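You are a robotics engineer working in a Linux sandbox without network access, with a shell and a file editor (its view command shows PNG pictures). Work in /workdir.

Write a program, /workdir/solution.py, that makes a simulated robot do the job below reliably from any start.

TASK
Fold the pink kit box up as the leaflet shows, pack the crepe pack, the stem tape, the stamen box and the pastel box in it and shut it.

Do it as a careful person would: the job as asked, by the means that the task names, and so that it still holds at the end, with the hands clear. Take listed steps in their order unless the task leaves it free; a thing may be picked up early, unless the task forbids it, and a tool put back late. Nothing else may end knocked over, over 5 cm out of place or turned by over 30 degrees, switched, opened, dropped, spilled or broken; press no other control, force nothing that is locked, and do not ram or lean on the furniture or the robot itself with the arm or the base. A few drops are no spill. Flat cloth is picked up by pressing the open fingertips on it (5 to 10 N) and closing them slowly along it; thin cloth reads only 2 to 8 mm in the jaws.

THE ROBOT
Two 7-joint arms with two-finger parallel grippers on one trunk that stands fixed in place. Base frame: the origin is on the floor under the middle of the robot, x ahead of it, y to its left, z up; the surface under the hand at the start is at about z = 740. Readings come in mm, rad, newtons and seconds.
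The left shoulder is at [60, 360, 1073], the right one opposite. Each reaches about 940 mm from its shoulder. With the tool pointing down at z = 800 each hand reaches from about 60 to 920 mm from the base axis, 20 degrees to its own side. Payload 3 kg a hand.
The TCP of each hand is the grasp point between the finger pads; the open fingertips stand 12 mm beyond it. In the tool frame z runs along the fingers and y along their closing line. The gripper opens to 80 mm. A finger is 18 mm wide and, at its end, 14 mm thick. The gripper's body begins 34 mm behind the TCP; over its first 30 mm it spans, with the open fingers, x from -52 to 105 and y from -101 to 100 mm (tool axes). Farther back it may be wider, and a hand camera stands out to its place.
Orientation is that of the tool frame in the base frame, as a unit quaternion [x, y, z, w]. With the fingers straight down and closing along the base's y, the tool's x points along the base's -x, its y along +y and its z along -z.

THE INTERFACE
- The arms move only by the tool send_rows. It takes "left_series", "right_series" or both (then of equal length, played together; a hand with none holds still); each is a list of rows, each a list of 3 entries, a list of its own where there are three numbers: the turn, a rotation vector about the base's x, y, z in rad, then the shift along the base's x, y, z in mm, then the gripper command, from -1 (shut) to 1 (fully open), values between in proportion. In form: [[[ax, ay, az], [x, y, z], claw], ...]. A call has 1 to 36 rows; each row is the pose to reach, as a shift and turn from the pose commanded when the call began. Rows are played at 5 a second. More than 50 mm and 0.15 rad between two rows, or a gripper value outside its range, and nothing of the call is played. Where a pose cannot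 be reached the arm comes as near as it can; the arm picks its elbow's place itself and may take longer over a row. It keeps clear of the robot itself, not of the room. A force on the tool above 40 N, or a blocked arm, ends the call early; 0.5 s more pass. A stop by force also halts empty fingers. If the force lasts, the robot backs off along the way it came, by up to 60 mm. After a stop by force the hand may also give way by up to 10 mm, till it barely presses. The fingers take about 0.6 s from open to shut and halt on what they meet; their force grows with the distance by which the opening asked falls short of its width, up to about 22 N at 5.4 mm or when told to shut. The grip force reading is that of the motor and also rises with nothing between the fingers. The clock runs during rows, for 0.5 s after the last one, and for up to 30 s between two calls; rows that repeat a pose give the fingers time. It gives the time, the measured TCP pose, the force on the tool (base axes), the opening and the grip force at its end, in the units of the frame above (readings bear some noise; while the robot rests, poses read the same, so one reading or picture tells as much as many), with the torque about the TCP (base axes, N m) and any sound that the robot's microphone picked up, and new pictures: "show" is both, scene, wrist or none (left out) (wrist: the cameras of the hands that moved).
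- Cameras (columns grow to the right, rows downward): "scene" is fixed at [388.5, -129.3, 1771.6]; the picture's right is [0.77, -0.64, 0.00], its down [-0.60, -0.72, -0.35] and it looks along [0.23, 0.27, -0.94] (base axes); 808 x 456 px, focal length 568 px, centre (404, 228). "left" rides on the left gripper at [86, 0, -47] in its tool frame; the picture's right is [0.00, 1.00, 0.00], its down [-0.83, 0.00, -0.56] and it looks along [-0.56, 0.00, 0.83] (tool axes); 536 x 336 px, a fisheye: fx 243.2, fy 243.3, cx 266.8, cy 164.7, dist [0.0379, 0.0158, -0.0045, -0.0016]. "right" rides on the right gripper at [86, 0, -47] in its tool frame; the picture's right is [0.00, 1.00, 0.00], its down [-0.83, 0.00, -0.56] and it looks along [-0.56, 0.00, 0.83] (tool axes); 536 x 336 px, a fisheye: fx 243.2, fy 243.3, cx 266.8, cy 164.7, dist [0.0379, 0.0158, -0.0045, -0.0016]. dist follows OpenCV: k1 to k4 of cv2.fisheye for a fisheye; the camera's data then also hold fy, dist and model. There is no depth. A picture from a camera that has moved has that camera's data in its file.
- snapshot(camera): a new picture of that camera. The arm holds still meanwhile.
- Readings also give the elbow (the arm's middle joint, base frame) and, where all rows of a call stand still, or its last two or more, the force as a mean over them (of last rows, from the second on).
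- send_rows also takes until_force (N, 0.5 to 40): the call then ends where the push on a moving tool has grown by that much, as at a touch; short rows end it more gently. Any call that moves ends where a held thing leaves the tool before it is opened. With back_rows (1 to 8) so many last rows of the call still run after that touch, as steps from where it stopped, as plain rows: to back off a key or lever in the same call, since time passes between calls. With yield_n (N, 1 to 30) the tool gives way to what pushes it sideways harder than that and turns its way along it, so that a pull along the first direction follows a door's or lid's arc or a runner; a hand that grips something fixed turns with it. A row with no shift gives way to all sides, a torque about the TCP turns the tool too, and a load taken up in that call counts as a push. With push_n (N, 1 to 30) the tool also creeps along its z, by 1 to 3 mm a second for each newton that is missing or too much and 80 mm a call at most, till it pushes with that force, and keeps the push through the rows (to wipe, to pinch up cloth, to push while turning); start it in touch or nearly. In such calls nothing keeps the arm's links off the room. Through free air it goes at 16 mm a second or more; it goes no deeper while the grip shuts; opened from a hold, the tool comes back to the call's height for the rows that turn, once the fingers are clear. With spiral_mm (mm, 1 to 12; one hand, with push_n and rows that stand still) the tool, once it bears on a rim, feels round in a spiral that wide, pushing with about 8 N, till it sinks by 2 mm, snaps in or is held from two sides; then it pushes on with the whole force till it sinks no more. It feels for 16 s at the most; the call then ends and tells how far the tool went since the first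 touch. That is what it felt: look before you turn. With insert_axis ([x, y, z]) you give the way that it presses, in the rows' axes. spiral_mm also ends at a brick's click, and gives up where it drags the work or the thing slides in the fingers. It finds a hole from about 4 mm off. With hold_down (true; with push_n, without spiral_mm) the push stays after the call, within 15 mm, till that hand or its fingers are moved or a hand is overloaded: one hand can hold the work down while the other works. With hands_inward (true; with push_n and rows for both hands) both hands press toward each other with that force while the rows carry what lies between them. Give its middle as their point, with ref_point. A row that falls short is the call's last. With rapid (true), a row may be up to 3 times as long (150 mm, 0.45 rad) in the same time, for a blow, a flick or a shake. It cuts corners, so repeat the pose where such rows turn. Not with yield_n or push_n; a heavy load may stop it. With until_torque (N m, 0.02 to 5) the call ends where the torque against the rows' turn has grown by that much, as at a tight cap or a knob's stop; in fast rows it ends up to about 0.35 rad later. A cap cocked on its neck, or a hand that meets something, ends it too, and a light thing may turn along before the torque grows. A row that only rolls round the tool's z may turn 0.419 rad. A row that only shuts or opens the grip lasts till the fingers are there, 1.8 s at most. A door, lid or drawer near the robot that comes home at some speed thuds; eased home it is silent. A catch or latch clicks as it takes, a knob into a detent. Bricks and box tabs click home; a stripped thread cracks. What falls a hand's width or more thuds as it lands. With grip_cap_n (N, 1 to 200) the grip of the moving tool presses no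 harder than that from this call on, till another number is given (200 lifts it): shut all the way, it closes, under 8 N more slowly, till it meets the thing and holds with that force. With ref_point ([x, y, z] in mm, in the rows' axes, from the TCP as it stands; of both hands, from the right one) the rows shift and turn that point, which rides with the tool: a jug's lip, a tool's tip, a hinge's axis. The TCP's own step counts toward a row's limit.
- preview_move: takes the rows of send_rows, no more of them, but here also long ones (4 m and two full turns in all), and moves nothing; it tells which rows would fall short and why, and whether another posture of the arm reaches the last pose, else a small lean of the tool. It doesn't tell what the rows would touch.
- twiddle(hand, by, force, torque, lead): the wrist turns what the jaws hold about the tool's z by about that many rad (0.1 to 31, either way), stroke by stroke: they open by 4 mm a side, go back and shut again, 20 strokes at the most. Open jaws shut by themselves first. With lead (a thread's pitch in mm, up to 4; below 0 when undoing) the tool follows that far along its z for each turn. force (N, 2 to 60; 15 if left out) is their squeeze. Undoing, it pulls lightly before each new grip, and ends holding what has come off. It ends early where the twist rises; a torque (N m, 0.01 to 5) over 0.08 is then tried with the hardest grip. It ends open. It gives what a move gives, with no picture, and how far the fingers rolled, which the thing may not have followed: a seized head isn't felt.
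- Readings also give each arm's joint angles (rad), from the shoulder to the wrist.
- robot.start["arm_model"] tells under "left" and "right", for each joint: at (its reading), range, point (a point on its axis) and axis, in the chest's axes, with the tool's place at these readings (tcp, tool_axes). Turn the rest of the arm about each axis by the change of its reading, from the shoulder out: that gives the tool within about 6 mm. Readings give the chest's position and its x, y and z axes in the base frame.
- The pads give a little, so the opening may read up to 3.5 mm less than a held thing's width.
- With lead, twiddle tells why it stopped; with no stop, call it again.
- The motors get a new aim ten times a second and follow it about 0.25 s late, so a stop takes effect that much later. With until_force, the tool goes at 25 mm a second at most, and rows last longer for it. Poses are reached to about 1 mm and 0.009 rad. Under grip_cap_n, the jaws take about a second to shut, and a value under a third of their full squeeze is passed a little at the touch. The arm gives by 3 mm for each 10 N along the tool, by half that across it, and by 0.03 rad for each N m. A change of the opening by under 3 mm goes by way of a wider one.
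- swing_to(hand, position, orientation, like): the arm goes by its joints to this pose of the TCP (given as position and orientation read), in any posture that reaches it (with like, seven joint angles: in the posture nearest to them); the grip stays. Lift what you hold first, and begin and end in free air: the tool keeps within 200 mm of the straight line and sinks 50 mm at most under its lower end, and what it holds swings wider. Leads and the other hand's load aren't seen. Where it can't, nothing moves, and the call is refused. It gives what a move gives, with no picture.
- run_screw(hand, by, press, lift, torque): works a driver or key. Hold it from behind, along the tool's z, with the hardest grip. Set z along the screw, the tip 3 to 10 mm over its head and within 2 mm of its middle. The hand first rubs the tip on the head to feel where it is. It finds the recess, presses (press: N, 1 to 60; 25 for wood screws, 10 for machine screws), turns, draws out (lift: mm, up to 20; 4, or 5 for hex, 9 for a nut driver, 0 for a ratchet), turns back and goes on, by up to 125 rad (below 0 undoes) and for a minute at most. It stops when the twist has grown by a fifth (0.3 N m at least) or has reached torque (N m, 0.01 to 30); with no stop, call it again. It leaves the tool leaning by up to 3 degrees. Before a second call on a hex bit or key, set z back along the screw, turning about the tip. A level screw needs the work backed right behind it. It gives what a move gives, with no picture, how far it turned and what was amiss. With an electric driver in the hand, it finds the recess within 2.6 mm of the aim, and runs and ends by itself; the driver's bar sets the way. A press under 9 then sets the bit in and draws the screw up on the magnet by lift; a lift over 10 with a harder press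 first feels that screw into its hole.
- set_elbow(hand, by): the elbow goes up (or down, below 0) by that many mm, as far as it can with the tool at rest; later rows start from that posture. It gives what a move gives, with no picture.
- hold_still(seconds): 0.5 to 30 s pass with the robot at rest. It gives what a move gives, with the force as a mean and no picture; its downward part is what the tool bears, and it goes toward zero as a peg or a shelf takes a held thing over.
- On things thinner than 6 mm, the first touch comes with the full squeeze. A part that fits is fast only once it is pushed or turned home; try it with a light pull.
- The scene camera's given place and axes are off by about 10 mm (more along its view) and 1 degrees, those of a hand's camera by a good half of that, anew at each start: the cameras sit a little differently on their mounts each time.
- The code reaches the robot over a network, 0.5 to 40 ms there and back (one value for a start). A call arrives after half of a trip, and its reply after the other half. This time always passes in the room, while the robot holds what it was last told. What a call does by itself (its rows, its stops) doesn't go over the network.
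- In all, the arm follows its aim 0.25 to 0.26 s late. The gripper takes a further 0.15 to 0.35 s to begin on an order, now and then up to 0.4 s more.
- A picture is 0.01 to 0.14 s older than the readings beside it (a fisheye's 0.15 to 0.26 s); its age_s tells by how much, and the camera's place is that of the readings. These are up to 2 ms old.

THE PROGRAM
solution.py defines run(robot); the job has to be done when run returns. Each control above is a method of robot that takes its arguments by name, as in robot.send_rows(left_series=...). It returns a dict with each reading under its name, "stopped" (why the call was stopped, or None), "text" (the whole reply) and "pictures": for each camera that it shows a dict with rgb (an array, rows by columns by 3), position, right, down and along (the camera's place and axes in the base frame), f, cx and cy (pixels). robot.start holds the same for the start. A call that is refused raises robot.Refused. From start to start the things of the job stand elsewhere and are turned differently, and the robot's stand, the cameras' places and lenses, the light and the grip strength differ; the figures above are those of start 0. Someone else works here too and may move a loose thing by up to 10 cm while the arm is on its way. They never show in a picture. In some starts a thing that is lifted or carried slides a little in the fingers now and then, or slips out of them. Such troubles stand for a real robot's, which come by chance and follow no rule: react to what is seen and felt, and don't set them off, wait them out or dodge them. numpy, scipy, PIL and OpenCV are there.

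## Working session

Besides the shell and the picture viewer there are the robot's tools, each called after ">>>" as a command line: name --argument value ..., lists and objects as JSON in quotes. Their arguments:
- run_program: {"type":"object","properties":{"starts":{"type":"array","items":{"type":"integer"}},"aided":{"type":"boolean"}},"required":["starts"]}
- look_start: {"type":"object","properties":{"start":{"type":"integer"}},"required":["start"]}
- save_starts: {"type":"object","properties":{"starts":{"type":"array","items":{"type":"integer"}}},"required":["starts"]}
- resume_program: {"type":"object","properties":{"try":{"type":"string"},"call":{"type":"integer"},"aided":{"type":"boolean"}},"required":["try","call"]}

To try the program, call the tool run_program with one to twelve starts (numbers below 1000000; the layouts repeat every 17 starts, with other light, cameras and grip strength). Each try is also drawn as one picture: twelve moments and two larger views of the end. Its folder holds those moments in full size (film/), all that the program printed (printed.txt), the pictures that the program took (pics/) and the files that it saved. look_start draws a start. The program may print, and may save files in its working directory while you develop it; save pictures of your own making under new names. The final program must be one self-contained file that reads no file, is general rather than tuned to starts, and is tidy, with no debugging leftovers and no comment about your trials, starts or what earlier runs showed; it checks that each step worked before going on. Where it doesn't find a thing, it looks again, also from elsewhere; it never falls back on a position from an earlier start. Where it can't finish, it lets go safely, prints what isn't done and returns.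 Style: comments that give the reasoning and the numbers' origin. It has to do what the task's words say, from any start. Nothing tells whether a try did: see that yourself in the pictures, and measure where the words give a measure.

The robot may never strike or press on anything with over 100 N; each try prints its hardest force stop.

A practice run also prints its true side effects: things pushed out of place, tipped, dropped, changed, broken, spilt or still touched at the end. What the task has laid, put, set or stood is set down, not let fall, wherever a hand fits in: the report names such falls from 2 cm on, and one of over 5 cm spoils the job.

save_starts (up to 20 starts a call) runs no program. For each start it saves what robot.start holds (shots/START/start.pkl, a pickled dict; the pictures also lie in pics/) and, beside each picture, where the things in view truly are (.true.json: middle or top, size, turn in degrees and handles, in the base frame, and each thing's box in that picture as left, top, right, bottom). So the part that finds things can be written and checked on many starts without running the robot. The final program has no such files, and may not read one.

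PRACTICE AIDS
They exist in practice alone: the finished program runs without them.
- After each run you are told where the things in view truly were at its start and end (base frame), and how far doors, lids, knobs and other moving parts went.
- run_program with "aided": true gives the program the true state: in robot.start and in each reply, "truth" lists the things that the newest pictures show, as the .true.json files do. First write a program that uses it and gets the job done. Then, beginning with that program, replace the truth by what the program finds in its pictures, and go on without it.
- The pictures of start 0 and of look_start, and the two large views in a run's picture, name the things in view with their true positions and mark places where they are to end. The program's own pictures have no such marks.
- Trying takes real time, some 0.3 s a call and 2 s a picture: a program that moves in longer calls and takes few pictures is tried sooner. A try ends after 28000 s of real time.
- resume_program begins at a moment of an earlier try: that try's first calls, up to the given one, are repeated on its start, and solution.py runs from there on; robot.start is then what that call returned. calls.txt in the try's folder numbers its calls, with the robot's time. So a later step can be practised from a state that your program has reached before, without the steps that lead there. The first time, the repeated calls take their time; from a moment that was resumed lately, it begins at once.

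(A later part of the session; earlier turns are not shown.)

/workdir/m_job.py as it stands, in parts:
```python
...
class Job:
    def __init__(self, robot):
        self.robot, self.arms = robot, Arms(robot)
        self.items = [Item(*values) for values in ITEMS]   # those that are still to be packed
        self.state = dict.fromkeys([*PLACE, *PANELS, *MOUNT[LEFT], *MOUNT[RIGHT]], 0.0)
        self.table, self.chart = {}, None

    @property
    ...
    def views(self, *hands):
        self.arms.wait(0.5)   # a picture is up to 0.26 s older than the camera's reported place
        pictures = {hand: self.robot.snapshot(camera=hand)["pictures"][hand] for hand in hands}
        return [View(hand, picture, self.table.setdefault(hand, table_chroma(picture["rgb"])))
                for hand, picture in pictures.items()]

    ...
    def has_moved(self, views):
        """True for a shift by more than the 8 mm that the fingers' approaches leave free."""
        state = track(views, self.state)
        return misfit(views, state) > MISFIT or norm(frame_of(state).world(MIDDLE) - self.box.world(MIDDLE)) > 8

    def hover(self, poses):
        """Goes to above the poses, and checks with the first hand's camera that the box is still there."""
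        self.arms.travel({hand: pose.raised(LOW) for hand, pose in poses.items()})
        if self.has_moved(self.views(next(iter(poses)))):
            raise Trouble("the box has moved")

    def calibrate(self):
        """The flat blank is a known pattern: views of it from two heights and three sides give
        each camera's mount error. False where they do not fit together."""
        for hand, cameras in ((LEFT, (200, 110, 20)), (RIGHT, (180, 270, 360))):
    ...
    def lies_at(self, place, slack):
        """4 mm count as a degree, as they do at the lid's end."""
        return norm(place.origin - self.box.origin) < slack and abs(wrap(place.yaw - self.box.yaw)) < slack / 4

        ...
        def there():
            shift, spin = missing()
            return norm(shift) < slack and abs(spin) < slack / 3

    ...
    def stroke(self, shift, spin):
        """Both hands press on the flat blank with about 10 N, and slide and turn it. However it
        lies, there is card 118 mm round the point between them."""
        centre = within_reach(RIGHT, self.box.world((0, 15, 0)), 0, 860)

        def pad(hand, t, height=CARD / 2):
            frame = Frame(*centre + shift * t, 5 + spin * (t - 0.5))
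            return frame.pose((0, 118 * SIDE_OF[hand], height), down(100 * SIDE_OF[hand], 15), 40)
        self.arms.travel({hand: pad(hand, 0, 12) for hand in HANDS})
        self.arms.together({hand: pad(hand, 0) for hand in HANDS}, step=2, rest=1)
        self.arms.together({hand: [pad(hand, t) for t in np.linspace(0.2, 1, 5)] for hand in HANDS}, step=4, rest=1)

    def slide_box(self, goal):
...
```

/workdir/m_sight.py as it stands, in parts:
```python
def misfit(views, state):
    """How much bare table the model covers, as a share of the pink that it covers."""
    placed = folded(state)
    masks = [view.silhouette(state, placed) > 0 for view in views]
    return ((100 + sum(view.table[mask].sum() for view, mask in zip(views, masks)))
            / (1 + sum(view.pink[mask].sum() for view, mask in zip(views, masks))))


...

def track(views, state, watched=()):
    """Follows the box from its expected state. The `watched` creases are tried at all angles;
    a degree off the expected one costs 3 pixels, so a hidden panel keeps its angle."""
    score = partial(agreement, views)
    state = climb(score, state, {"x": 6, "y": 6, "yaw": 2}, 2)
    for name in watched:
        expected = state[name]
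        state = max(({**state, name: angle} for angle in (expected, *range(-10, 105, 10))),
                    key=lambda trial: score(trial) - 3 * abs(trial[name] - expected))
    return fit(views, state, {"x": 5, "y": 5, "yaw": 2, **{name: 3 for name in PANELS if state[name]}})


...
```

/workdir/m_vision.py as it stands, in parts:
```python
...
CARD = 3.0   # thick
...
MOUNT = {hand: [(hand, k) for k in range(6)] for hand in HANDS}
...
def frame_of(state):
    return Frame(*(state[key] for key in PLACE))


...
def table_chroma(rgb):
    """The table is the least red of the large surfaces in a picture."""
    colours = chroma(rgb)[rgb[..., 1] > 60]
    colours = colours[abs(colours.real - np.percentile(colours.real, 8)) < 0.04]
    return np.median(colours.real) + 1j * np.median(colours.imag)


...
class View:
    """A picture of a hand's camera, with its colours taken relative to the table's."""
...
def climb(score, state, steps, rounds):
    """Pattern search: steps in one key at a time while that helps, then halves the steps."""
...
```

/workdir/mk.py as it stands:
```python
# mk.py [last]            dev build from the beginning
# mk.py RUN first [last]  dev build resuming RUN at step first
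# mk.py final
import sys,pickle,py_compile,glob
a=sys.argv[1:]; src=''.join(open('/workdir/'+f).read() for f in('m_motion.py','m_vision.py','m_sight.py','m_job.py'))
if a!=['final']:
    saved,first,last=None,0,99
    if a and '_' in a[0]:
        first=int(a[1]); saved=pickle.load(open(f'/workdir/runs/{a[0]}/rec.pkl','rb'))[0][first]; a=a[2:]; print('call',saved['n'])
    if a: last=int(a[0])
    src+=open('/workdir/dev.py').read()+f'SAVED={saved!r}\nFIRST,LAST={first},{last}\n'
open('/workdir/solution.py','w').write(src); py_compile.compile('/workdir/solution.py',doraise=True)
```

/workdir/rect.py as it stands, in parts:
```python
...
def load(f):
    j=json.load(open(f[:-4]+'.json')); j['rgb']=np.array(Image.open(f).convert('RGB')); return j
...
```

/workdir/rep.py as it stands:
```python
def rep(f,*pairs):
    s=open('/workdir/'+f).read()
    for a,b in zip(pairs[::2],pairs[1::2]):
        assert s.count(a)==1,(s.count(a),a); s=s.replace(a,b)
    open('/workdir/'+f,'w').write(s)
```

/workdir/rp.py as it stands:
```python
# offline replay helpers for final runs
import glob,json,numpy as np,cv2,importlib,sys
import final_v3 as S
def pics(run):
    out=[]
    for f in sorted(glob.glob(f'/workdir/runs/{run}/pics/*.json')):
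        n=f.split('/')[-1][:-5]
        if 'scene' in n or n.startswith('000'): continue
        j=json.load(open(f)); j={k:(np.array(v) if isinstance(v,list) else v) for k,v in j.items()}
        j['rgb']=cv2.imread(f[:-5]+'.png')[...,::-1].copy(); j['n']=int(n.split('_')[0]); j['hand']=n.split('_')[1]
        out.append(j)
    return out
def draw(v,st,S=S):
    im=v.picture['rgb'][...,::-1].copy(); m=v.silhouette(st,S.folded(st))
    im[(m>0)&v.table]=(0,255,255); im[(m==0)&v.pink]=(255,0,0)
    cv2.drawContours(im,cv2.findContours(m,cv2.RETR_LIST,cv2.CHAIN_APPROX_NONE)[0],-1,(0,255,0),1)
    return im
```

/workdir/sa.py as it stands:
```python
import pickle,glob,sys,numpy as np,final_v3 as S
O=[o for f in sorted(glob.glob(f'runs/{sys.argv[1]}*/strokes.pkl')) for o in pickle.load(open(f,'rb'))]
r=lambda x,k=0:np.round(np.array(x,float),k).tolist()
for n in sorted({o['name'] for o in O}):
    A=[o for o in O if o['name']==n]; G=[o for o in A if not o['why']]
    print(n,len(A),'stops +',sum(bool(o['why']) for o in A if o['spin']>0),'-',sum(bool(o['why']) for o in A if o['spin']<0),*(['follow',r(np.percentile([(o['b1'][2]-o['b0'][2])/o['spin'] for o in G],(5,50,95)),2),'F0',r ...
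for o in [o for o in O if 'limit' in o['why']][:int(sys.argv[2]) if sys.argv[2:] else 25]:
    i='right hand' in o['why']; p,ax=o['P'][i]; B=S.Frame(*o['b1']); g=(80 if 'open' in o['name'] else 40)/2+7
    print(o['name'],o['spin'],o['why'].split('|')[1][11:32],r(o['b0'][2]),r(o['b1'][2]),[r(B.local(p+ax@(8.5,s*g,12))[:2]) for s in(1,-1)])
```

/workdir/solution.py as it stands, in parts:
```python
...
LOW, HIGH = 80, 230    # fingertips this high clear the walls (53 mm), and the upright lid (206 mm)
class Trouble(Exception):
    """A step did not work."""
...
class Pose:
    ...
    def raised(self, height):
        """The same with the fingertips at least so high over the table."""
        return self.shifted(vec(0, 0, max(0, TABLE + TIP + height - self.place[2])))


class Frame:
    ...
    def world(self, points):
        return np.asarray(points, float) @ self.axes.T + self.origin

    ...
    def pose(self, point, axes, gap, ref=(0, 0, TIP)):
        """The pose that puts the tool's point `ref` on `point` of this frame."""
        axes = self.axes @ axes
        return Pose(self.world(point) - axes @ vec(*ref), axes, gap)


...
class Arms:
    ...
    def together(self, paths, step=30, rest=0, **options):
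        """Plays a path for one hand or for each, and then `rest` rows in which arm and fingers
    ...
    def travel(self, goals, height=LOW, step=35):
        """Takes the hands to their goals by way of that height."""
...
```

```bash
cd /workdir && cp final_v3.py solution.py && python sa.py 064 14; for d in runs/063_* runs/064_*; do grep -E "^!! [0-9]+ [a-z_]+:" $d/log.txt | grep -v experiment: | sed "s/^/$(basename $d) /" | cut -c1-210; done
```

```text
fastopen 45 stops + 7 - 5 follow [0.61, 0.69, 0.79] F0 [10.7, 7.4] F1 [12.0, 8.8] [17.0, 12.4]
fastopenlight 45 stops + 3 - 1 follow [0.55, 0.64, 0.74] F0 [7.4, 5.3] F1 [8.8, 7.5] [11.1, 10.6]
fastopenpush 45 stops + 2 - 0 follow [0.52, 0.66, 0.73] F0 [11.0, 7.4] F1 [7.8, 8.4] [11.7, 11.4]
fastpush 45 stops + 4 - 0 follow [0.53, 0.66, 0.73] F0 [10.5, 7.4] F1 [7.7, 8.3] [12.0, 12.3]
open 45 stops + 1 - 1 follow [0.67, 0.73, 0.83] F0 [10.5, 7.4] F1 [11.4, 8.9] [19.3, 11.8]
openlight 45 stops + 1 - 0 follow [0.65, 0.72, 0.79] F0 [7.8, 5.4] F1 [9.1, 7.2] [18.0, 10.6]
fastopen 40 row 5 (right hand): t 45.0 51.0 [[-123.0, -11.0], [-87.0, -98.0]]
openlight 40 row 18 (right hand):  17.0 28.0 [[-82.0, -74.0], [-5.0, -127.0]]
fastopen -40 row 4 (left hand): th 25.0 22.0 [[45.0, 148.0], [-48.0, 133.0]]
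fastopen -40 row 4 (left hand): th 95.0 90.0 [[142.0, 17.0], [97.0, 99.0]]
fastopenlight 40 row 4 (right hand): t 1.0 4.0 [[-72.0, -88.0], [14.0, -125.0]]
fastopen 40 row 4 (right hand): t 7.0 11.0 [[-84.0, -77.0], [-3.0, -125.0]]
fastopen 40 row 5 (right hand): t 11.0 15.0 [[-85.0, -76.0], [-5.0, -126.0]]
fastopenpush 40 row 4 (right hand): t 11.0 13.0 [[-90.0, -74.0], [-11.0, -125.0]]
fastopen 40 row 8 (right hand): t 13.0 23.0 [[-81.0, -79.0], [-1.0, -128.0]]
fastpush 40 row 6 (right hand): t 23.0 29.0 [[-84.0, -75.0], [-44.0, -112.0]]
fastpush 40 row 3 (right hand): t 28.0 30.0 [[-101.0, -58.0], [-67.0, -100.0]]
fastopen 40 row 3 (right hand): t 28.0 30.0 [[-113.0, -40.0], [-55.0, -113.0]]
fastopenlight -40 row 9 (left hand): th 90.0 75.0 [[138.0, 20.0], [92.0, 101.0]]
open 40 row 12 (right hand):  16.0 25.0 [[-93.0, -69.0], [-19.0, -126.0]]
063_start120 !! 77 stroke:831 L [154.2,-35.0,5.8] F [0.3,0.6,0.5] g40.1 R [-76.7,18.8,5.6] F [0.4,-0.0,1.7] g39.9 521 250 741 108 0 | rbe=1 stopped in row 14 (left hand): the force on the to
063_start120 !! 89 stroke:831 L [170.3,-43.4,5.5] F [1.0,0.3,2.5] g40.0 R [-59.4,10.5,5.6] F [0.4,1.2,2.1] g40.3 534 312 741 108 0 | stopped in row 19 (left hand): the force on the to
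```

```bash
cd /workdir && for f in m_job m_vision m_sight m_motion; do cp $f.py ${f}_v6.py; done && python mk.py final && cmp solution.py final_v3.py && grep -l "def track" m_vision.py m_sight.py && python - <<'E'
from rep import rep
f='m_vision.py' if 'def track' in open('m_vision.py').read() else 'm_sight.py'
rep(f,'''    """Follows the box from its expected state. The `watched` creases are tried at all angles;
    a degree off the expected one costs 3 pixels, so a hidden panel keeps its angle."""
    score = partial(agreement, views)
    state = climb(score, state, {"x": 6, "y": 6, "yaw": 2}, 2)
''','''    """Follows the box from its expected state. The `watched` creases are tried at all angles.
    A mm off what is expected costs 40 pixels and a crease's degree 3, far less than an edge in
    view yields; so the model does not drift along an edge, and a hidden panel keeps its angle."""
    score, origin = partial(agreement, views), frame_of(state).origin
    state = climb(lambda trial: score(trial) - 40 * norm(frame_of(trial).origin - origin),
                  state, {"x": 6, "y": 6, "yaw": 2}, 2)
''')
rep('m_job.py','''        self.table, self.chart = {}, None
''','''        self.table, self.chart, self.doubted = {}, None, None
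''','''that the box is still there."""
        self.arms.travel({hand: pose.raised(LOW) for hand, pose in poses.items()})
        if self.has_moved(self.views(next(iter(poses)))):
            raise Trouble("the box has moved")
''','''that the box is still there.
        So close it sees few edges: a place that it doubted counts once a look from above confirms it."""
        self.arms.travel({hand: pose.raised(LOW) for hand, pose in poses.items()})
        confirmed, self.doubted = self.doubted and self.lies_at(self.doubted, 4), None
        if not confirmed and self.has_moved(self.views(next(iter(poses)))):
            self.doubted = self.box
            raise Trouble("the box seems to have moved")
''','''        """Both hands press on the flat blank with about 10 N, and slide and turn it. However it
        lies, there is card 118 mm round the point between them."""''','''        """Both hands press on the flat blank, and slide and turn it; 7 N are enough to take it along.
        However it lies, there is card 118 mm round the point between them."""''',
'def pad(hand, t, height=CARD / 2):','def pad(hand, t, height=CARD):',
'''        self.arms.together({hand: [pad(hand, t) for t in np.linspace(0.2, 1, 5)] for hand in HANDS}, step=4, rest=1)
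''','''        paths = {hand: [pad(hand, t) for t in np.linspace(0.2, 1, 5)] for hand in HANDS}
        self.arms.together(paths, step=4, rest=1, push_n=7)
''')
E
python mk.py final && cp solution.py cand.py && cp final_v3.py solution.py && cat > hv2.py <<'E'
from rp import *
import cand as N,pickle,os
from multiprocessing import Pool
def one(run):
    cv2.setNumThreads(1)
    marks,rec,tab=pickle.load(open(f'runs/{run}/rec.pkl','rb')); P=pics(run); out=[]
    for kind,vs,st,a,st2,TT in rec:
        if kind=='track' and len(vs)==2 and set(S.PANELS)<=set(st):
            try: v=[S.View(h,min([p for p in P if p['hand']==h and np.linalg.norm(p['position']-pos)<0.15],key=lambda p:abs(p['n']-n)),tab[h]) for h,n,pos in vs]
            except ValueError: continue
            A,B=S.track(v,st,*a),N.track(v,st,*a)
            out.append((run,vs[0][1],round(max(abs(A[k]-B[k]) for k in S.PLACE),1),round(max(abs(A[k]-B[k]) for k in S.PANELS),1),round(S.misfit(v,A),3),round(S.misfit(v,B),3)))
    return out
if __name__=='__main__':
    R=sum(Pool(2).map(one,sys.argv[1:],1),[]); print(len(R))
    for r in R:
        if r[2]>.5 or r[3]>2: print(*r)
E
OMP_NUM_THREADS=1 OPENBLAS_NUM_THREADS=1 timeout 500 python hv2.py 046_start12 046_start13 046_start14 047_start17 047_start20 053_start27 056_start103 056_start108
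python - <<'E'
from rp import *
import cand as N
P=pics('062_start127'); D={p['n']:p for p in P}
tab={'left':S.table_chroma(D[6]['rgb']),'right':S.table_chroma(D[7]['rgb'])}
V=lambda *ns:[S.View(D[n]['hand'],D[n],tab[D[n]['hand']]) for n in ns]
st=dict.fromkeys([*S.PLACE,*S.PANELS],0.0); st.update(zip(S.MOUNT['left']+S.MOUNT['right'],[6.3,-.9,4,.5,-.4,-.7,3.5,1.7,-1.4,-.2,-.4,-.3]))
st.update({'x':525,'y':237,'yaw':94.8,'right side': 90, 'left side': 90, 'right back ear': 86, 'left back ear': 83, 'right front ear': 87, 'left front ear': 88, 'front wall': 90, 'wall top': 86, 'inner wall': 95})
for n,h in ((395,400),(408,412),(420,424),(433,437),(445,449),(457,461),(479,483),(550,554),(562,566)):
    if n==550: st.update({'x':640,'y':200,'right wing':58,'left wing':90})
    st=N.track(V(n,n+1),st); v=V(h)
    print(h,np.round([st['x'],st['y']],1),*[round(float(np.linalg.norm(S.frame_of(M.track(v,st)).world(S.MIDDLE)-S.frame_of(st).world(S.MIDDLE))),1) for M in (S,N)])
E
```

```text
m_sight.py
132
400 [525.2 236.9] 12.0 0.7
412 [525.4 236.8] 12.0 0.5
424 [525.3 236.9] 12.0 2.4
437 [525.1 236.9] 9.0 2.6
449 [525.4 236.8] 9.0 0.5
461 [525.3 237. ] 12.0 0.6
483 [525.3 236.9] 9.0 1.7
554 [639.3 200.7] 14.9 1.5
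566 [639.2 200.6] 17.9 0.7
```

```bash
cd /workdir && python mk.py final && python lint.py && cp solution.py final_v4.py && diff final_v3.py final_v4.py
```

```text
unused globals {'run'}
unused attrs set()
unknown attrs set()
472,475c472,477
<     """Follows the box from its expected state. The `watched` creases are tried at all angles;
<     a degree off the expected one costs 3 pixels, so a hidden panel keeps its angle."""
<     score = partial(agreement, views)
<     state = climb(score, state, {"x": 6, "y": 6, "yaw": 2}, 2)
---
>     """Follows the box from its expected state. The `watched` creases are tried at all angles.
>     A mm off what is expected costs 40 pixels and a crease's degree 3, far less than an edge in
>     view yields; so the model does not drift along an edge, and a hidden panel keeps its angle."""
>     score, origin = partial(agreement, views), frame_of(state).origin
>     state = climb(lambda trial: score(trial) - 40 * norm(frame_of(trial).origin - origin),
>                   state, {"x": 6, "y": 6, "yaw": 2}, 2)
646c648
<         self.table, self.chart = {}, None
---
>         self.table, self.chart, self.doubted = {}, None, None
735c737,738
<         """Goes to above the poses, and checks with the first hand's camera that the box is still there."""
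---
>         """Goes to above the poses, and checks with the first hand's camera that the box is still there.
>         So close it sees few edges: a place that it doubted counts once a look from above confirms it."""
737,738c740,743
<         if self.has_moved(self.views(next(iter(poses)))):
<             raise Trouble("the box has moved")
---
>         confirmed, self.doubted = self.doubted and self.lies_at(self.doubted, 4), None
>         if not confirmed and self.has_moved(self.views(next(iter(poses)))):
>             self.doubted = self.box
>             raise Trouble("the box seems to have moved")
822,823c827,828
<         """Both hands press on the flat blank with about 10 N, and slide and turn it. However it
<         lies, there is card 118 mm round the point between them."""
---
>         """Both hands press on the flat blank, and slide and turn it; 7 N are enough to take it along.
>         However it lies, there is card 118 mm round the point between them."""
826c831
<         def pad(hand, t, height=CARD / 2):
---
>         def pad(hand, t, height=CARD):
831c836,837
<         self.arms.together({hand: [pad(hand, t) for t in np.linspace(0.2, 1, 5)] for hand in HANDS}, step=4, rest=1)
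---
>         paths = {hand: [pad(hand, t) for t in np.linspace(0.2, 1, 5)] for hand in HANDS}
>         self.arms.together(paths, step=4, rest=1, push_n=7)
```

>>> run_program --starts '[200,201,202,203,204,205,206,207,208,209,210,211]'

```text
start 200: the program ran to its end; ended at 1294 s after 638 calls; force stops 0; side effects: none; picture: runs/065_start200/film.png
truly, at the start (base frame, mm): pink kit box middle [627.0, 278.0, 741.0], turned 9.0 degrees; crepe pack middle [595.0, -22.0, 748.0], turned 2.0 degrees; pink kit box inside top [626.0, 279.0, 743.0], turned 9.0 degrees; stem tape middle [701.0, -58.0, 748.0], turned 96.0 degrees; stamen box middle [525.0, -120.0, 748.0], turned 41.0 degrees; pastel box middle [526.0, -219.0, 748.0], turned -19.0 degrees; pink kit box left side middle [511.0, 258.0, 741.0], turned to 0.0 degrees (shut 90.0, open 0.0); pink kit box left front ear middle [529.0, 152.0, 741.0], turned to -0.0 degrees (shut 90.0, open 0.0); pink kit box left back ear middle [494.0, 364.0, 741.0], turned to 0.0 degrees (shut 90.0, open 0.0); pink kit box front wall middle [644.0, 172.0, 741.0], turned to -0.0 degrees (shut 90.0, open 0.0); pink kit box back wall middle [609.0, 383.0, 741.0], turned to -0.0 degrees (shut 90.0, open 0.0); pink kit box wall top middle [649.0, 143.0, 741.0], turned to -0.0 degrees (shut 90.0, open 0.0); pink kit box left lid wing middle [487.0, 470.0, 741.0], turned to 0.0 degrees (shut 90.0, open 0.0); pink kit box inner wall middle [654.0, 115.0, 741.0], turned to -0.0 degrees (shut 90.0, open 0.0); pink kit box lid middle [592.0, 484.0, 741.0], turned to 0.0 degrees (shut 90.0, open 0.0); pink kit box right side middle [742.0, 297.0, 741.0], turned to 0.0 degrees (shut 90.0, open 0.0)
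truly, at the end (base frame, mm): pink kit box wall top middle [484.0, 89.0, 792.0], turned to 93.8 degrees (shut 90.0, open 0.0); pink kit box front wall middle [485.0, 85.0, 767.0], turned to 89.5 degrees (shut 90.0, open 0.0); pink kit box inner wall middle [483.0, 92.0, 767.0], turned to 85.4 degrees (shut 90.0, open 0.0); pink kit box back wall middle [455.0, 246.0, 767.0], turned to 90.5 degrees (shut 90.0, open 0.0); pink kit box left side middle [380.0, 149.0, 767.0], turned to 89.6 degrees (shut 90.0, open 0.0); pink kit box lid middle [469.0, 170.0, 790.0], turned to 91.3 degrees (shut 90.0, open 0.0)
truly, parts that move: pink kit box left side turns from 90 (shut) to 0 (open) degrees: 0 at the start, -0.1 to 143.1 on the way, 89.6 at the end; pink kit box left front ear turns from 90 (shut) to 0 (open) degrees: -0 at the start, -19.4 to 147.7 on the way, 89.6 at the end; pink kit box left back ear turns from 90 (shut) to 0 (open) degrees: 0 at the start, -19.4 to 145.9 on the way, 90 at the end; pink kit box front wall turns from 90 (shut) to 0 (open) degrees: -0 at the start, -0 to 90.6 on the way, 89.5 at the end; pink kit box back wall turns from 90 (shut) to 0 (open) degrees: -0 at the start, -4.4 to 90.5 on the way, 90.5 at the end; pink kit box wall top turns from 90 (shut) to 0 (open) degrees: -0 at the start, -0 to 150.9 on the way, 93.8 at the end; pink kit box left lid wing turns from 90 (shut) to 0 (open) degrees: 0 at the start, 0 to 151.7 on the way, 90.5 at the end; pink kit box inner wall turns from 90 (shut) to 0 (open) degrees: -0 at the start, -0 to 109 on the way, 85.4 at the end
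The box is folded, packed and shut.

start 201: the program ran to its end; ended at 1174 s after 575 calls; force stops 1, the hardest at 40 N; side effects: none; picture: runs/065_start201/film.png
truly, at the start (base frame, mm): pink kit box middle [541.0, 114.0, 741.0], turned 28.0 degrees; crepe pack middle [500.0, -160.0, 748.0], turned -76.0 degrees; pink kit box inside top [541.0, 115.0, 743.0], turned 28.0 degrees; stem tape middle [763.0, -128.0, 748.0], turned -102.0 degrees; stamen box middle [755.0, -261.0, 748.0], turned -89.0 degrees; pastel box middle [663.0, -347.0, 748.0], turned 112.0 degrees; pink kit box back wall middle [492.0, 209.0, 741.0], turned to -0.0 degrees (shut 90.0, open 0.0); pink kit box left back ear middle [388.0, 154.0, 741.0], turned to 0.0 degrees (shut 90.0, open 0.0); pink kit box lid middle [444.0, 299.0, 741.0], turned to 0.0 degrees (shut 90.0, open 0.0); pink kit box right back ear middle [596.0, 263.0, 741.0], turned to 0.0 degrees (shut 90.0, open 0.0); pink kit box left side middle [438.0, 60.0, 741.0], turned to 0.0 degrees (shut 90.0, open 0.0); pink kit box right side middle [645.0, 168.0, 741.0], turned to 0.0 degrees (shut 90.0, open 0.0); pink kit box left lid wing middle [348.0, 253.0, 741.0], turned to 0.0 degrees (shut 90.0, open 0.0); pink kit box right lid wing middle [537.0, 352.0, 741.0], turned to 0.0 degrees (shut 90.0, open 0.0); pink kit box front wall middle [591.0, 19.0, 741.0], turned to -0.0 degrees (shut 90.0, open 0.0); pink kit box left front ear middle [488.0, -36.0, 741.0], turned to -0.0 degrees (shut 90.0, open 0.0)
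truly, at the end (base frame, mm): pink kit box inside top [470.0, 171.0, 743.0], turned 11.0 degrees; pink kit box wall top middle [485.0, 92.0, 792.0], turned to 93.4 degrees (shut 90.0, open 0.0); pink kit box front wall middle [486.0, 89.0, 767.0], turned to 89.5 degrees (shut 90.0, open 0.0); pink kit box inner wall middle [485.0, 96.0, 767.0], turned to 85.8 degrees (shut 90.0, open 0.0); pink kit box lid flap middle [484.0, 99.0, 765.0], turned to 88.2 degrees (shut 90.0, open 0.0); pink kit box back wall middle [455.0, 249.0, 767.0], turned to 90.5 degrees (shut 90.0, open 0.0); pink kit box left side middle [380.0, 151.0, 767.0], turned to 89.6 degrees (shut 90.0, open 0.0); pink kit box left lid wing middle [385.0, 155.0, 769.0], turned to 92.1 degrees (shut 90.0, open 0.0); pink kit box lid middle [470.0, 173.0, 789.0], turned to 92.0 degrees (shut 90.0, open 0.0)
truly, parts that move: pink kit box back wall turns from 90 (shut) to 0 (open) degrees: -0 at the start, -4 to 90.5 on the way, 90.5 at the end; pink kit box left back ear turns from 90 (shut) to 0 (open) degrees: 0 at the start, -19.8 to 146.7 on the way, 90 at the end; pink kit box lid turns from 90 (shut) to 0 (open) degrees: 0 at the start, -0.6 to 92 on the way, 92 at the end; pink kit box right back ear turns from 90 (shut) to 0 (open) degrees: 0 at the start, -24.1 to 146.8 on the way, 90 at the end; pink kit box left side turns from 90 (shut) to 0 (open) degrees: 0 at the start, -0.1 to 143.2 on the way, 89.6 at the end; pink kit box right side turns from 90 (shut) to 0 (open) degrees: 0 at the start, 0 to 144.8 on the way, 89.6 at the end; pink kit box left lid wing turns from 90 (shut) to 0 (open) degrees: 0 at the start, 0 to 154.2 on the way, 92.1 at the end; pink kit box right lid wing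 turns from 90 (shut) to 0 (open) degrees: 0 at the start, 0 to 100 on the way, 87.9 at the end
The box is folded, packed and shut.

start 202: the program ran to its end; ended at 1401 s after 698 calls; force stops 1, the hardest at 40 N; side effects: none; picture: runs/065_start202/film.png
truly, at the start (base frame, mm): pink kit box middle [586.0, 206.0, 741.0], turned -8.0 degrees; crepe pack middle [646.0, -106.0, 748.0], turned 146.0 degrees; pink kit box inside top [586.0, 208.0, 743.0], turned -8.0 degrees; stem tape middle [779.0, 18.0, 748.0], turned -113.0 degrees; stamen box middle [701.0, -259.0, 748.0], turned -170.0 degrees; pastel box middle [540.0, -174.0, 748.0], turned 106.0 degrees; pink kit box back wall middle [601.0, 312.0, 741.0], turned to -0.0 degrees (shut 90.0, open 0.0); pink kit box left side middle [470.0, 222.0, 741.0], turned to 0.0 degrees (shut 90.0, open 0.0); pink kit box left back ear middle [485.0, 328.0, 741.0], turned to 0.0 degrees (shut 90.0, open 0.0); pink kit box front wall middle [571.0, 100.0, 741.0], turned to -0.0 degrees (shut 90.0, open 0.0); pink kit box right side middle [702.0, 190.0, 741.0], turned to 0.0 degrees (shut 90.0, open 0.0); pink kit box right back ear middle [716.0, 296.0, 741.0], turned to 0.0 degrees (shut 90.0, open 0.0); pink kit box left front ear middle [455.0, 115.0, 741.0], turned to -0.0 degrees (shut 90.0, open 0.0); pink kit box wall top middle [567.0, 71.0, 741.0], turned to -0.0 degrees (shut 90.0, open 0.0); pink kit box lid middle [614.0, 413.0, 741.0], turned to 0.0 degrees (shut 90.0, open 0.0); pink kit box left lid wing middle [509.0, 431.0, 741.0], turned to 0.0 degrees (shut 90.0, open 0.0)
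truly, at the end (base frame, mm): pink kit box inside top [472.0, 168.0, 743.0], turned 10.0 degrees; pink kit box wall top middle [487.0, 89.0, 792.0], turned to 94.9 degrees (shut 90.0, open 0.0); pink kit box front wall middle [487.0, 85.0, 767.0], turned to 89.5 degrees (shut 90.0, open 0.0); pink kit box inner wall middle [486.0, 92.0, 767.0], turned to 84.2 degrees (shut 90.0, open 0.0); pink kit box back wall middle [458.0, 246.0, 767.0], turned to 90.4 degrees (shut 90.0, open 0.0); pink kit box left side middle [383.0, 150.0, 767.0], turned to 89.8 degrees (shut 90.0, open 0.0); pink kit box left lid wing middle [388.0, 153.0, 769.0], turned to 93.6 degrees (shut 90.0, open 0.0); pink kit box lid middle [472.0, 171.0, 789.0], turned to 92.0 degrees (shut 90.0, open 0.0)
truly, parts that move: pink kit box back wall turns from 90 (shut) to 0 (open) degrees: -0 at the start, -0.2 to 90.5 on the way, 90.4 at the end; pink kit box left side turns from 90 (shut) to 0 (open) degrees: 0 at the start, 0 to 144.5 on the way, 89.8 at the end; pink kit box left back ear turns from 90 (shut) to 0 (open) degrees: 0 at the start, -23.3 to 147.1 on the way, 90 at the end; pink kit box front wall turns from 90 (shut) to 0 (open) degrees: -0 at the start, -0 to 90.7 on the way, 89.5 at the end; pink kit box right side turns from 90 (shut) to 0 (open) degrees: 0 at the start, 0 to 145.1 on the way, 89.8 at the end; pink kit box right back ear turns from 90 (shut) to 0 (open) degrees: 0 at the start, -24.8 to 147.1 on the way, 86.7 at the end; pink kit box left front ear turns from 90 (shut) to 0 (open) degrees: -0 at the start, -23.3 to 148 on the way, 89.6 at the end; pink kit box wall top turns from 90 (shut) to 0 (open) degrees: -0 at the start, -0 to 151.9 on the way, 94.9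 at the end
Looking again: the edge of the right side is not felt.
Looking again: an arm has met something.
The box is folded, packed and shut.

start 203: the program ran to its end; ended at 1287 s after 644 calls; force stops 0; side effects: none; picture: runs/065_start203/film.png
truly, at the start (base frame, mm): pink kit box middle [613.0, 96.0, 741.0], turned -29.0 degrees; crepe pack middle [535.0, -169.0, 748.0], turned 14.0 degrees; pink kit box inside top [614.0, 98.0, 743.0], turned -29.0 degrees; stem tape middle [573.0, -302.0, 748.0], turned -145.0 degrees; stamen box middle [685.0, -213.0, 748.0], turned 40.0 degrees; pastel box middle [812.0, -357.0, 748.0], turned -34.0 degrees; pink kit box left front ear middle [459.0, 60.0, 741.0], turned to 0.0 degrees (shut 90.0, open 0.0); pink kit box left side middle [511.0, 154.0, 741.0], turned to -0.0 degrees (shut 90.0, open 0.0); pink kit box front wall middle [561.0, 3.0, 741.0], turned to 0.0 degrees (shut 90.0, open 0.0); pink kit box wall top middle [547.0, -23.0, 741.0], turned to 0.0 degrees (shut 90.0, open 0.0); pink kit box inner wall middle [533.0, -47.0, 741.0], turned to 0.0 degrees (shut 90.0, open 0.0); pink kit box left back ear middle [564.0, 247.0, 742.0], turned to 0.0 degrees (shut 90.0, open 0.0); pink kit box right front ear middle [663.0, -55.0, 741.0], turned to -0.0 degrees (shut 90.0, open 0.0); pink kit box back wall middle [666.0, 190.0, 741.0], turned to -0.0 degrees (shut 90.0, open 0.0); pink kit box right side middle [715.0, 39.0, 741.0], turned to 0.0 degrees (shut 90.0, open 0.0); pink kit box right back ear middle [768.0, 132.0, 741.0], turned to 0.0 degrees (shut 90.0, open 0.0)
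truly, at the end (base frame, mm): pink kit box inside top [471.0, 166.0, 743.0], turned 10.0 degrees; pink kit box wall top middle [485.0, 87.0, 792.0], turned to 95.0 degrees (shut 90.0, open 0.0); pink kit box front wall middle [486.0, 84.0, 767.0], turned to 89.5 degrees (shut 90.0, open 0.0); pink kit box inner wall middle [484.0, 91.0, 767.0], turned to 84.2 degrees (shut 90.0, open 0.0); pink kit box back wall middle [456.0, 245.0, 767.0], turned to 90.3 degrees (shut 90.0, open 0.0); pink kit box left side middle [381.0, 148.0, 767.0], turned to 89.8 degrees (shut 90.0, open 0.0); pink kit box lid middle [470.0, 169.0, 789.0], turned to 92.1 degrees (shut 90.0, open 0.0)
truly, parts that move: pink kit box left front ear turns from 90 (shut) to 0 (open) degrees: 0 at the start, -23.6 to 147.6 on the way, 89.6 at the end; pink kit box left side turns from 90 (shut) to 0 (open) degrees: -0 at the start, -0.1 to 144.6 on the way, 89.8 at the end; pink kit box front wall turns from 90 (shut) to 0 (open) degrees: 0 at the start, 0 to 90.6 on the way, 89.5 at the end; pink kit box wall top turns from 90 (shut) to 0 (open) degrees: 0 at the start, 0 to 151.1 on the way, 95 at the end; pink kit box inner wall turns from 90 (shut) to 0 (open) degrees: 0 at the start, 0 to 108.1 on the way, 84.2 at the end; pink kit box left back ear turns from 90 (shut) to 0 (open) degrees: 0 at the start, -23.6 to 147.7 on the way, 89.8 at the end; pink kit box right front ear turns from 90 (shut) to 0 (open) degrees: -0 at the start, -19.4 to 147.4 on the way, 89.6 at the end; pink kit box back wall turns from 90 (shut) to 0 (open) degrees: -0 at the start, -2.4 to 90.5 on the way, 90.3 at the end
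Looking again: the stem tape is not between the fingers.
The box is folded, packed and shut.

start 204: the program ran to its end; ended at 1210 s after 586 calls; force stops 0; side effects: none; picture: runs/065_start204/film.png
truly, at the start (base frame, mm): pink kit box middle [522.0, 206.0, 741.0], turned 34.0 degrees; crepe pack middle [540.0, -92.0, 748.0], turned -94.0 degrees; pink kit box inside top [521.0, 208.0, 743.0], turned 34.0 degrees; stem tape middle [672.0, -89.0, 748.0], turned 32.0 degrees; stamen box middle [692.0, -177.0, 748.0], turned 21.0 degrees; pastel box middle [855.0, -106.0, 748.0], turned -90.0 degrees; pink kit box right side middle [619.0, 272.0, 741.0], turned to 0.0 degrees (shut 90.0, open 0.0); pink kit box right back ear middle [559.0, 360.0, 741.0], turned to 0.0 degrees (shut 90.0, open 0.0); pink kit box back wall middle [461.0, 295.0, 741.0], turned to -0.0 degrees (shut 90.0, open 0.0); pink kit box right front ear middle [679.0, 183.0, 741.0], turned to -0.0 degrees (shut 90.0, open 0.0); pink kit box right lid wing middle [491.0, 442.0, 741.0], turned to 0.0 degrees (shut 90.0, open 0.0); pink kit box front wall middle [582.0, 118.0, 741.0], turned to -0.0 degrees (shut 90.0, open 0.0); pink kit box lid middle [404.0, 380.0, 741.0], turned to 0.0 degrees (shut 90.0, open 0.0); pink kit box wall top middle [598.0, 94.0, 741.0], turned to -0.0 degrees (shut 90.0, open 0.0); pink kit box inner wall middle [614.0, 70.0, 741.0], turned to -0.0 degrees (shut 90.0, open 0.0); pink kit box left side middle [424.0, 141.0, 741.0], turned to 0.0 degrees (shut 90.0, open 0.0)
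truly, at the end (base frame, mm): pink kit box middle [475.0, 169.0, 741.0], turned 10.0 degrees; pink kit box inside top [474.0, 171.0, 743.0], turned 10.0 degrees; pink kit box wall top middle [489.0, 92.0, 792.0], turned to 93.7 degrees (shut 90.0, open 0.0); pink kit box front wall middle [489.0, 88.0, 767.0], turned to 89.5 degrees (shut 90.0, open 0.0); pink kit box inner wall middle [488.0, 95.0, 767.0], turned to 85.5 degrees (shut 90.0, open 0.0); pink kit box lid flap middle [487.0, 99.0, 765.0], turned to 88.1 degrees (shut 90.0, open 0.0); pink kit box back wall middle [460.0, 249.0, 767.0], turned to 90.4 degrees (shut 90.0, open 0.0); pink kit box left side middle [384.0, 152.0, 767.0], turned to 89.6 degrees (shut 90.0, open 0.0); pink kit box left lid wing middle [389.0, 156.0, 769.0], turned to 91.2 degrees (shut 90.0, open 0.0); pink kit box lid middle [474.0, 174.0, 789.0], turned to 92.1 degrees (shut 90.0, open 0.0)
truly, parts that move: pink kit box right side turns from 90 (shut) to 0 (open) degrees: 0 at the start, 0 to 146.4 on the way, 89.6 at the end; pink kit box right back ear turns from 90 (shut) to 0 (open) degrees: 0 at the start, -27.9 to 146.3 on the way, 86.4 at the end; pink kit box back wall turns from 90 (shut) to 0 (open) degrees: -0 at the start, -0.2 to 90.5 on the way, 90.4 at the end; pink kit box right front ear turns from 90 (shut) to 0 (open) degrees: -0 at the start, -27.9 to 147.4 on the way, 89.6 at the end; pink kit box right lid wing turns from 90 (shut) to 0 (open) degrees: 0 at the start, 0 to 99.4 on the way, 87.9 at the end; pink kit box front wall turns from 90 (shut) to 0 (open) degrees: -0 at the start, -0 to 90.5 on the way, 89.5 at the end; pink kit box lid turns from 90 (shut) to 0 (open) degrees: 0 at the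 start, -0.5 to 92.1 on the way, 92.1 at the end; pink kit box wall top turns from 90 (shut) to 0 (open) degrees: -0 at the start, -0 to 151.1 on the way, 93.7 at the end
The box is folded, packed and shut.

start 205: the program ran to its end; ended at 1273 s after 627 calls; force stops 0; side effects: none; picture: runs/065_start205/film.png
truly, at the start (base frame, mm): pink kit box middle [512.0, 208.0, 741.0], turned 108.0 degrees; crepe pack middle [611.0, 34.0, 748.0], turned 13.0 degrees; pink kit box inside top [511.0, 207.0, 743.0], turned 108.0 degrees; stem tape middle [722.0, -107.0, 748.0], turned 178.0 degrees; stamen box middle [781.0, 42.0, 748.0], turned 78.0 degrees; pastel box middle [564.0, -74.0, 748.0], turned 124.0 degrees; pink kit box right side middle [476.0, 319.0, 741.0], turned to 0.0 degrees (shut 90.0, open 0.0); pink kit box back wall middle [410.0, 175.0, 741.0], turned to -0.0 degrees (shut 90.0, open 0.0); pink kit box front wall middle [614.0, 241.0, 741.0], turned to -0.0 degrees (shut 90.0, open 0.0); pink kit box right back ear middle [374.0, 286.0, 741.0], turned to 0.0 degrees (shut 90.0, open 0.0); pink kit box right front ear middle [578.0, 352.0, 741.0], turned to -0.0 degrees (shut 90.0, open 0.0); pink kit box wall top middle [642.0, 250.0, 741.0], turned to -0.0 degrees (shut 90.0, open 0.0); pink kit box left side middle [548.0, 96.0, 741.0], turned to -0.0 degrees (shut 90.0, open 0.0); pink kit box inner wall middle [669.0, 259.0, 741.0], turned to -0.0 degrees (shut 90.0, open 0.0); pink kit box left back ear middle [447.0, 64.0, 741.0], turned to 0.0 degrees (shut 90.0, open 0.0); pink kit box left front ear middle [651.0, 130.0, 741.0], turned to -0.0 degrees (shut 90.0, open 0.0)
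truly, at the end (base frame, mm): pink kit box inside top [475.0, 168.0, 743.0], turned 11.0 degrees; pink kit box wall top middle [490.0, 89.0, 792.0], turned to 94.1 degrees (shut 90.0, open 0.0); pink kit box front wall middle [491.0, 86.0, 767.0], turned to 89.5 degrees (shut 90.0, open 0.0); pink kit box inner wall middle [490.0, 93.0, 767.0], turned to 85.1 degrees (shut 90.0, open 0.0); pink kit box lid flap middle [489.0, 96.0, 765.0], turned to 88.1 degrees (shut 90.0, open 0.0); pink kit box back wall middle [460.0, 247.0, 767.0], turned to 90.3 degrees (shut 90.0, open 0.0); pink kit box left side middle [386.0, 149.0, 767.0], turned to 89.7 degrees (shut 90.0, open 0.0); pink kit box left lid wing middle [390.0, 153.0, 769.0], turned to 91.8 degrees (shut 90.0, open 0.0); pink kit box lid middle [475.0, 171.0, 789.0], turned to 92.1 degrees (shut 90.0, open 0.0)
truly, parts that move: pink kit box right side turns from 90 (shut) to 0 (open) degrees: 0 at the start, -0.1 to 146.4 on the way, 89.7 at the end; pink kit box back wall turns from 90 (shut) to 0 (open) degrees: -0 at the start, -0.2 to 90.5 on the way, 90.3 at the end; pink kit box front wall turns from 90 (shut) to 0 (open) degrees: -0 at the start, -0 to 90.5 on the way, 89.5 at the end; pink kit box right back ear turns from 90 (shut) to 0 (open) degrees: 0 at the start, -27.9 to 147.5 on the way, 89.8 at the end; pink kit box right front ear turns from 90 (shut) to 0 (open) degrees: -0 at the start, -27.9 to 147 on the way, 89.6 at the end; pink kit box wall top turns from 90 (shut) to 0 (open) degrees: -0 at the start, -0 to 150.8 on the way, 94.1 at the end; pink kit box left side turns from 90 (shut) to 0 (open) degrees: -0 at the start, -0.1 to 142.9 on the way, 89.7 at the end; pink kit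 box inner wall turns from 90 (shut) to 0 (open) degrees: -0 at the start, -0 to 108.2 on the way, 85.1 at the end
Looking again: the crepe pack is not between the fingers.
The box is folded, packed and shut.

start 206: the program ran to its end; ended at 1207 s after 592 calls; force stops 0; side effects: none; picture: runs/065_start206/film.png
truly, at the start (base frame, mm): pink kit box middle [605.0, 191.0, 741.0], turned 32.0 degrees; crepe pack middle [509.0, -184.0, 748.0], turned 84.0 degrees; pink kit box inside top [605.0, 192.0, 743.0], turned 32.0 degrees; stem tape middle [750.0, -182.0, 748.0], turned 102.0 degrees; stamen box middle [574.0, -74.0, 748.0], turned 16.0 degrees; pastel box middle [734.0, -47.0, 748.0], turned 77.0 degrees; pink kit box left back ear middle [450.0, 218.0, 741.0], turned to 0.0 degrees (shut 90.0, open 0.0); pink kit box back wall middle [548.0, 281.0, 741.0], turned to -0.0 degrees (shut 90.0, open 0.0); pink kit box left side middle [506.0, 128.0, 741.0], turned to 0.0 degrees (shut 90.0, open 0.0); pink kit box left lid wing middle [402.0, 313.0, 741.0], turned to 0.0 degrees (shut 90.0, open 0.0); pink kit box lid middle [494.0, 368.0, 741.0], turned to 0.0 degrees (shut 90.0, open 0.0); pink kit box right back ear middle [647.0, 344.0, 741.0], turned to 0.0 degrees (shut 90.0, open 0.0); pink kit box right side middle [704.0, 253.0, 741.0], turned to 0.0 degrees (shut 90.0, open 0.0); pink kit box right lid wing middle [582.0, 427.0, 741.0], turned to 0.0 degrees (shut 90.0, open 0.0); pink kit box left front ear middle [564.0, 37.0, 741.0], turned to -0.0 degrees (shut 90.0, open 0.0); pink kit box front wall middle [663.0, 100.0, 741.0], turned to -0.0 degrees (shut 90.0, open 0.0)
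truly, at the end (base frame, mm): pink kit box wall top middle [487.0, 88.0, 792.0], turned to 94.9 degrees (shut 90.0, open 0.0); pink kit box front wall middle [488.0, 85.0, 767.0], turned to 89.5 degrees (shut 90.0, open 0.0); pink kit box inner wall middle [486.0, 92.0, 767.0], turned to 84.3 degrees (shut 90.0, open 0.0); pink kit box back wall middle [457.0, 245.0, 767.0], turned to 90.5 degrees (shut 90.0, open 0.0); pink kit box left side middle [382.0, 148.0, 767.0], turned to 89.8 degrees (shut 90.0, open 0.0); pink kit box lid middle [471.0, 169.0, 790.0], turned to 91.6 degrees (shut 90.0, open 0.0)
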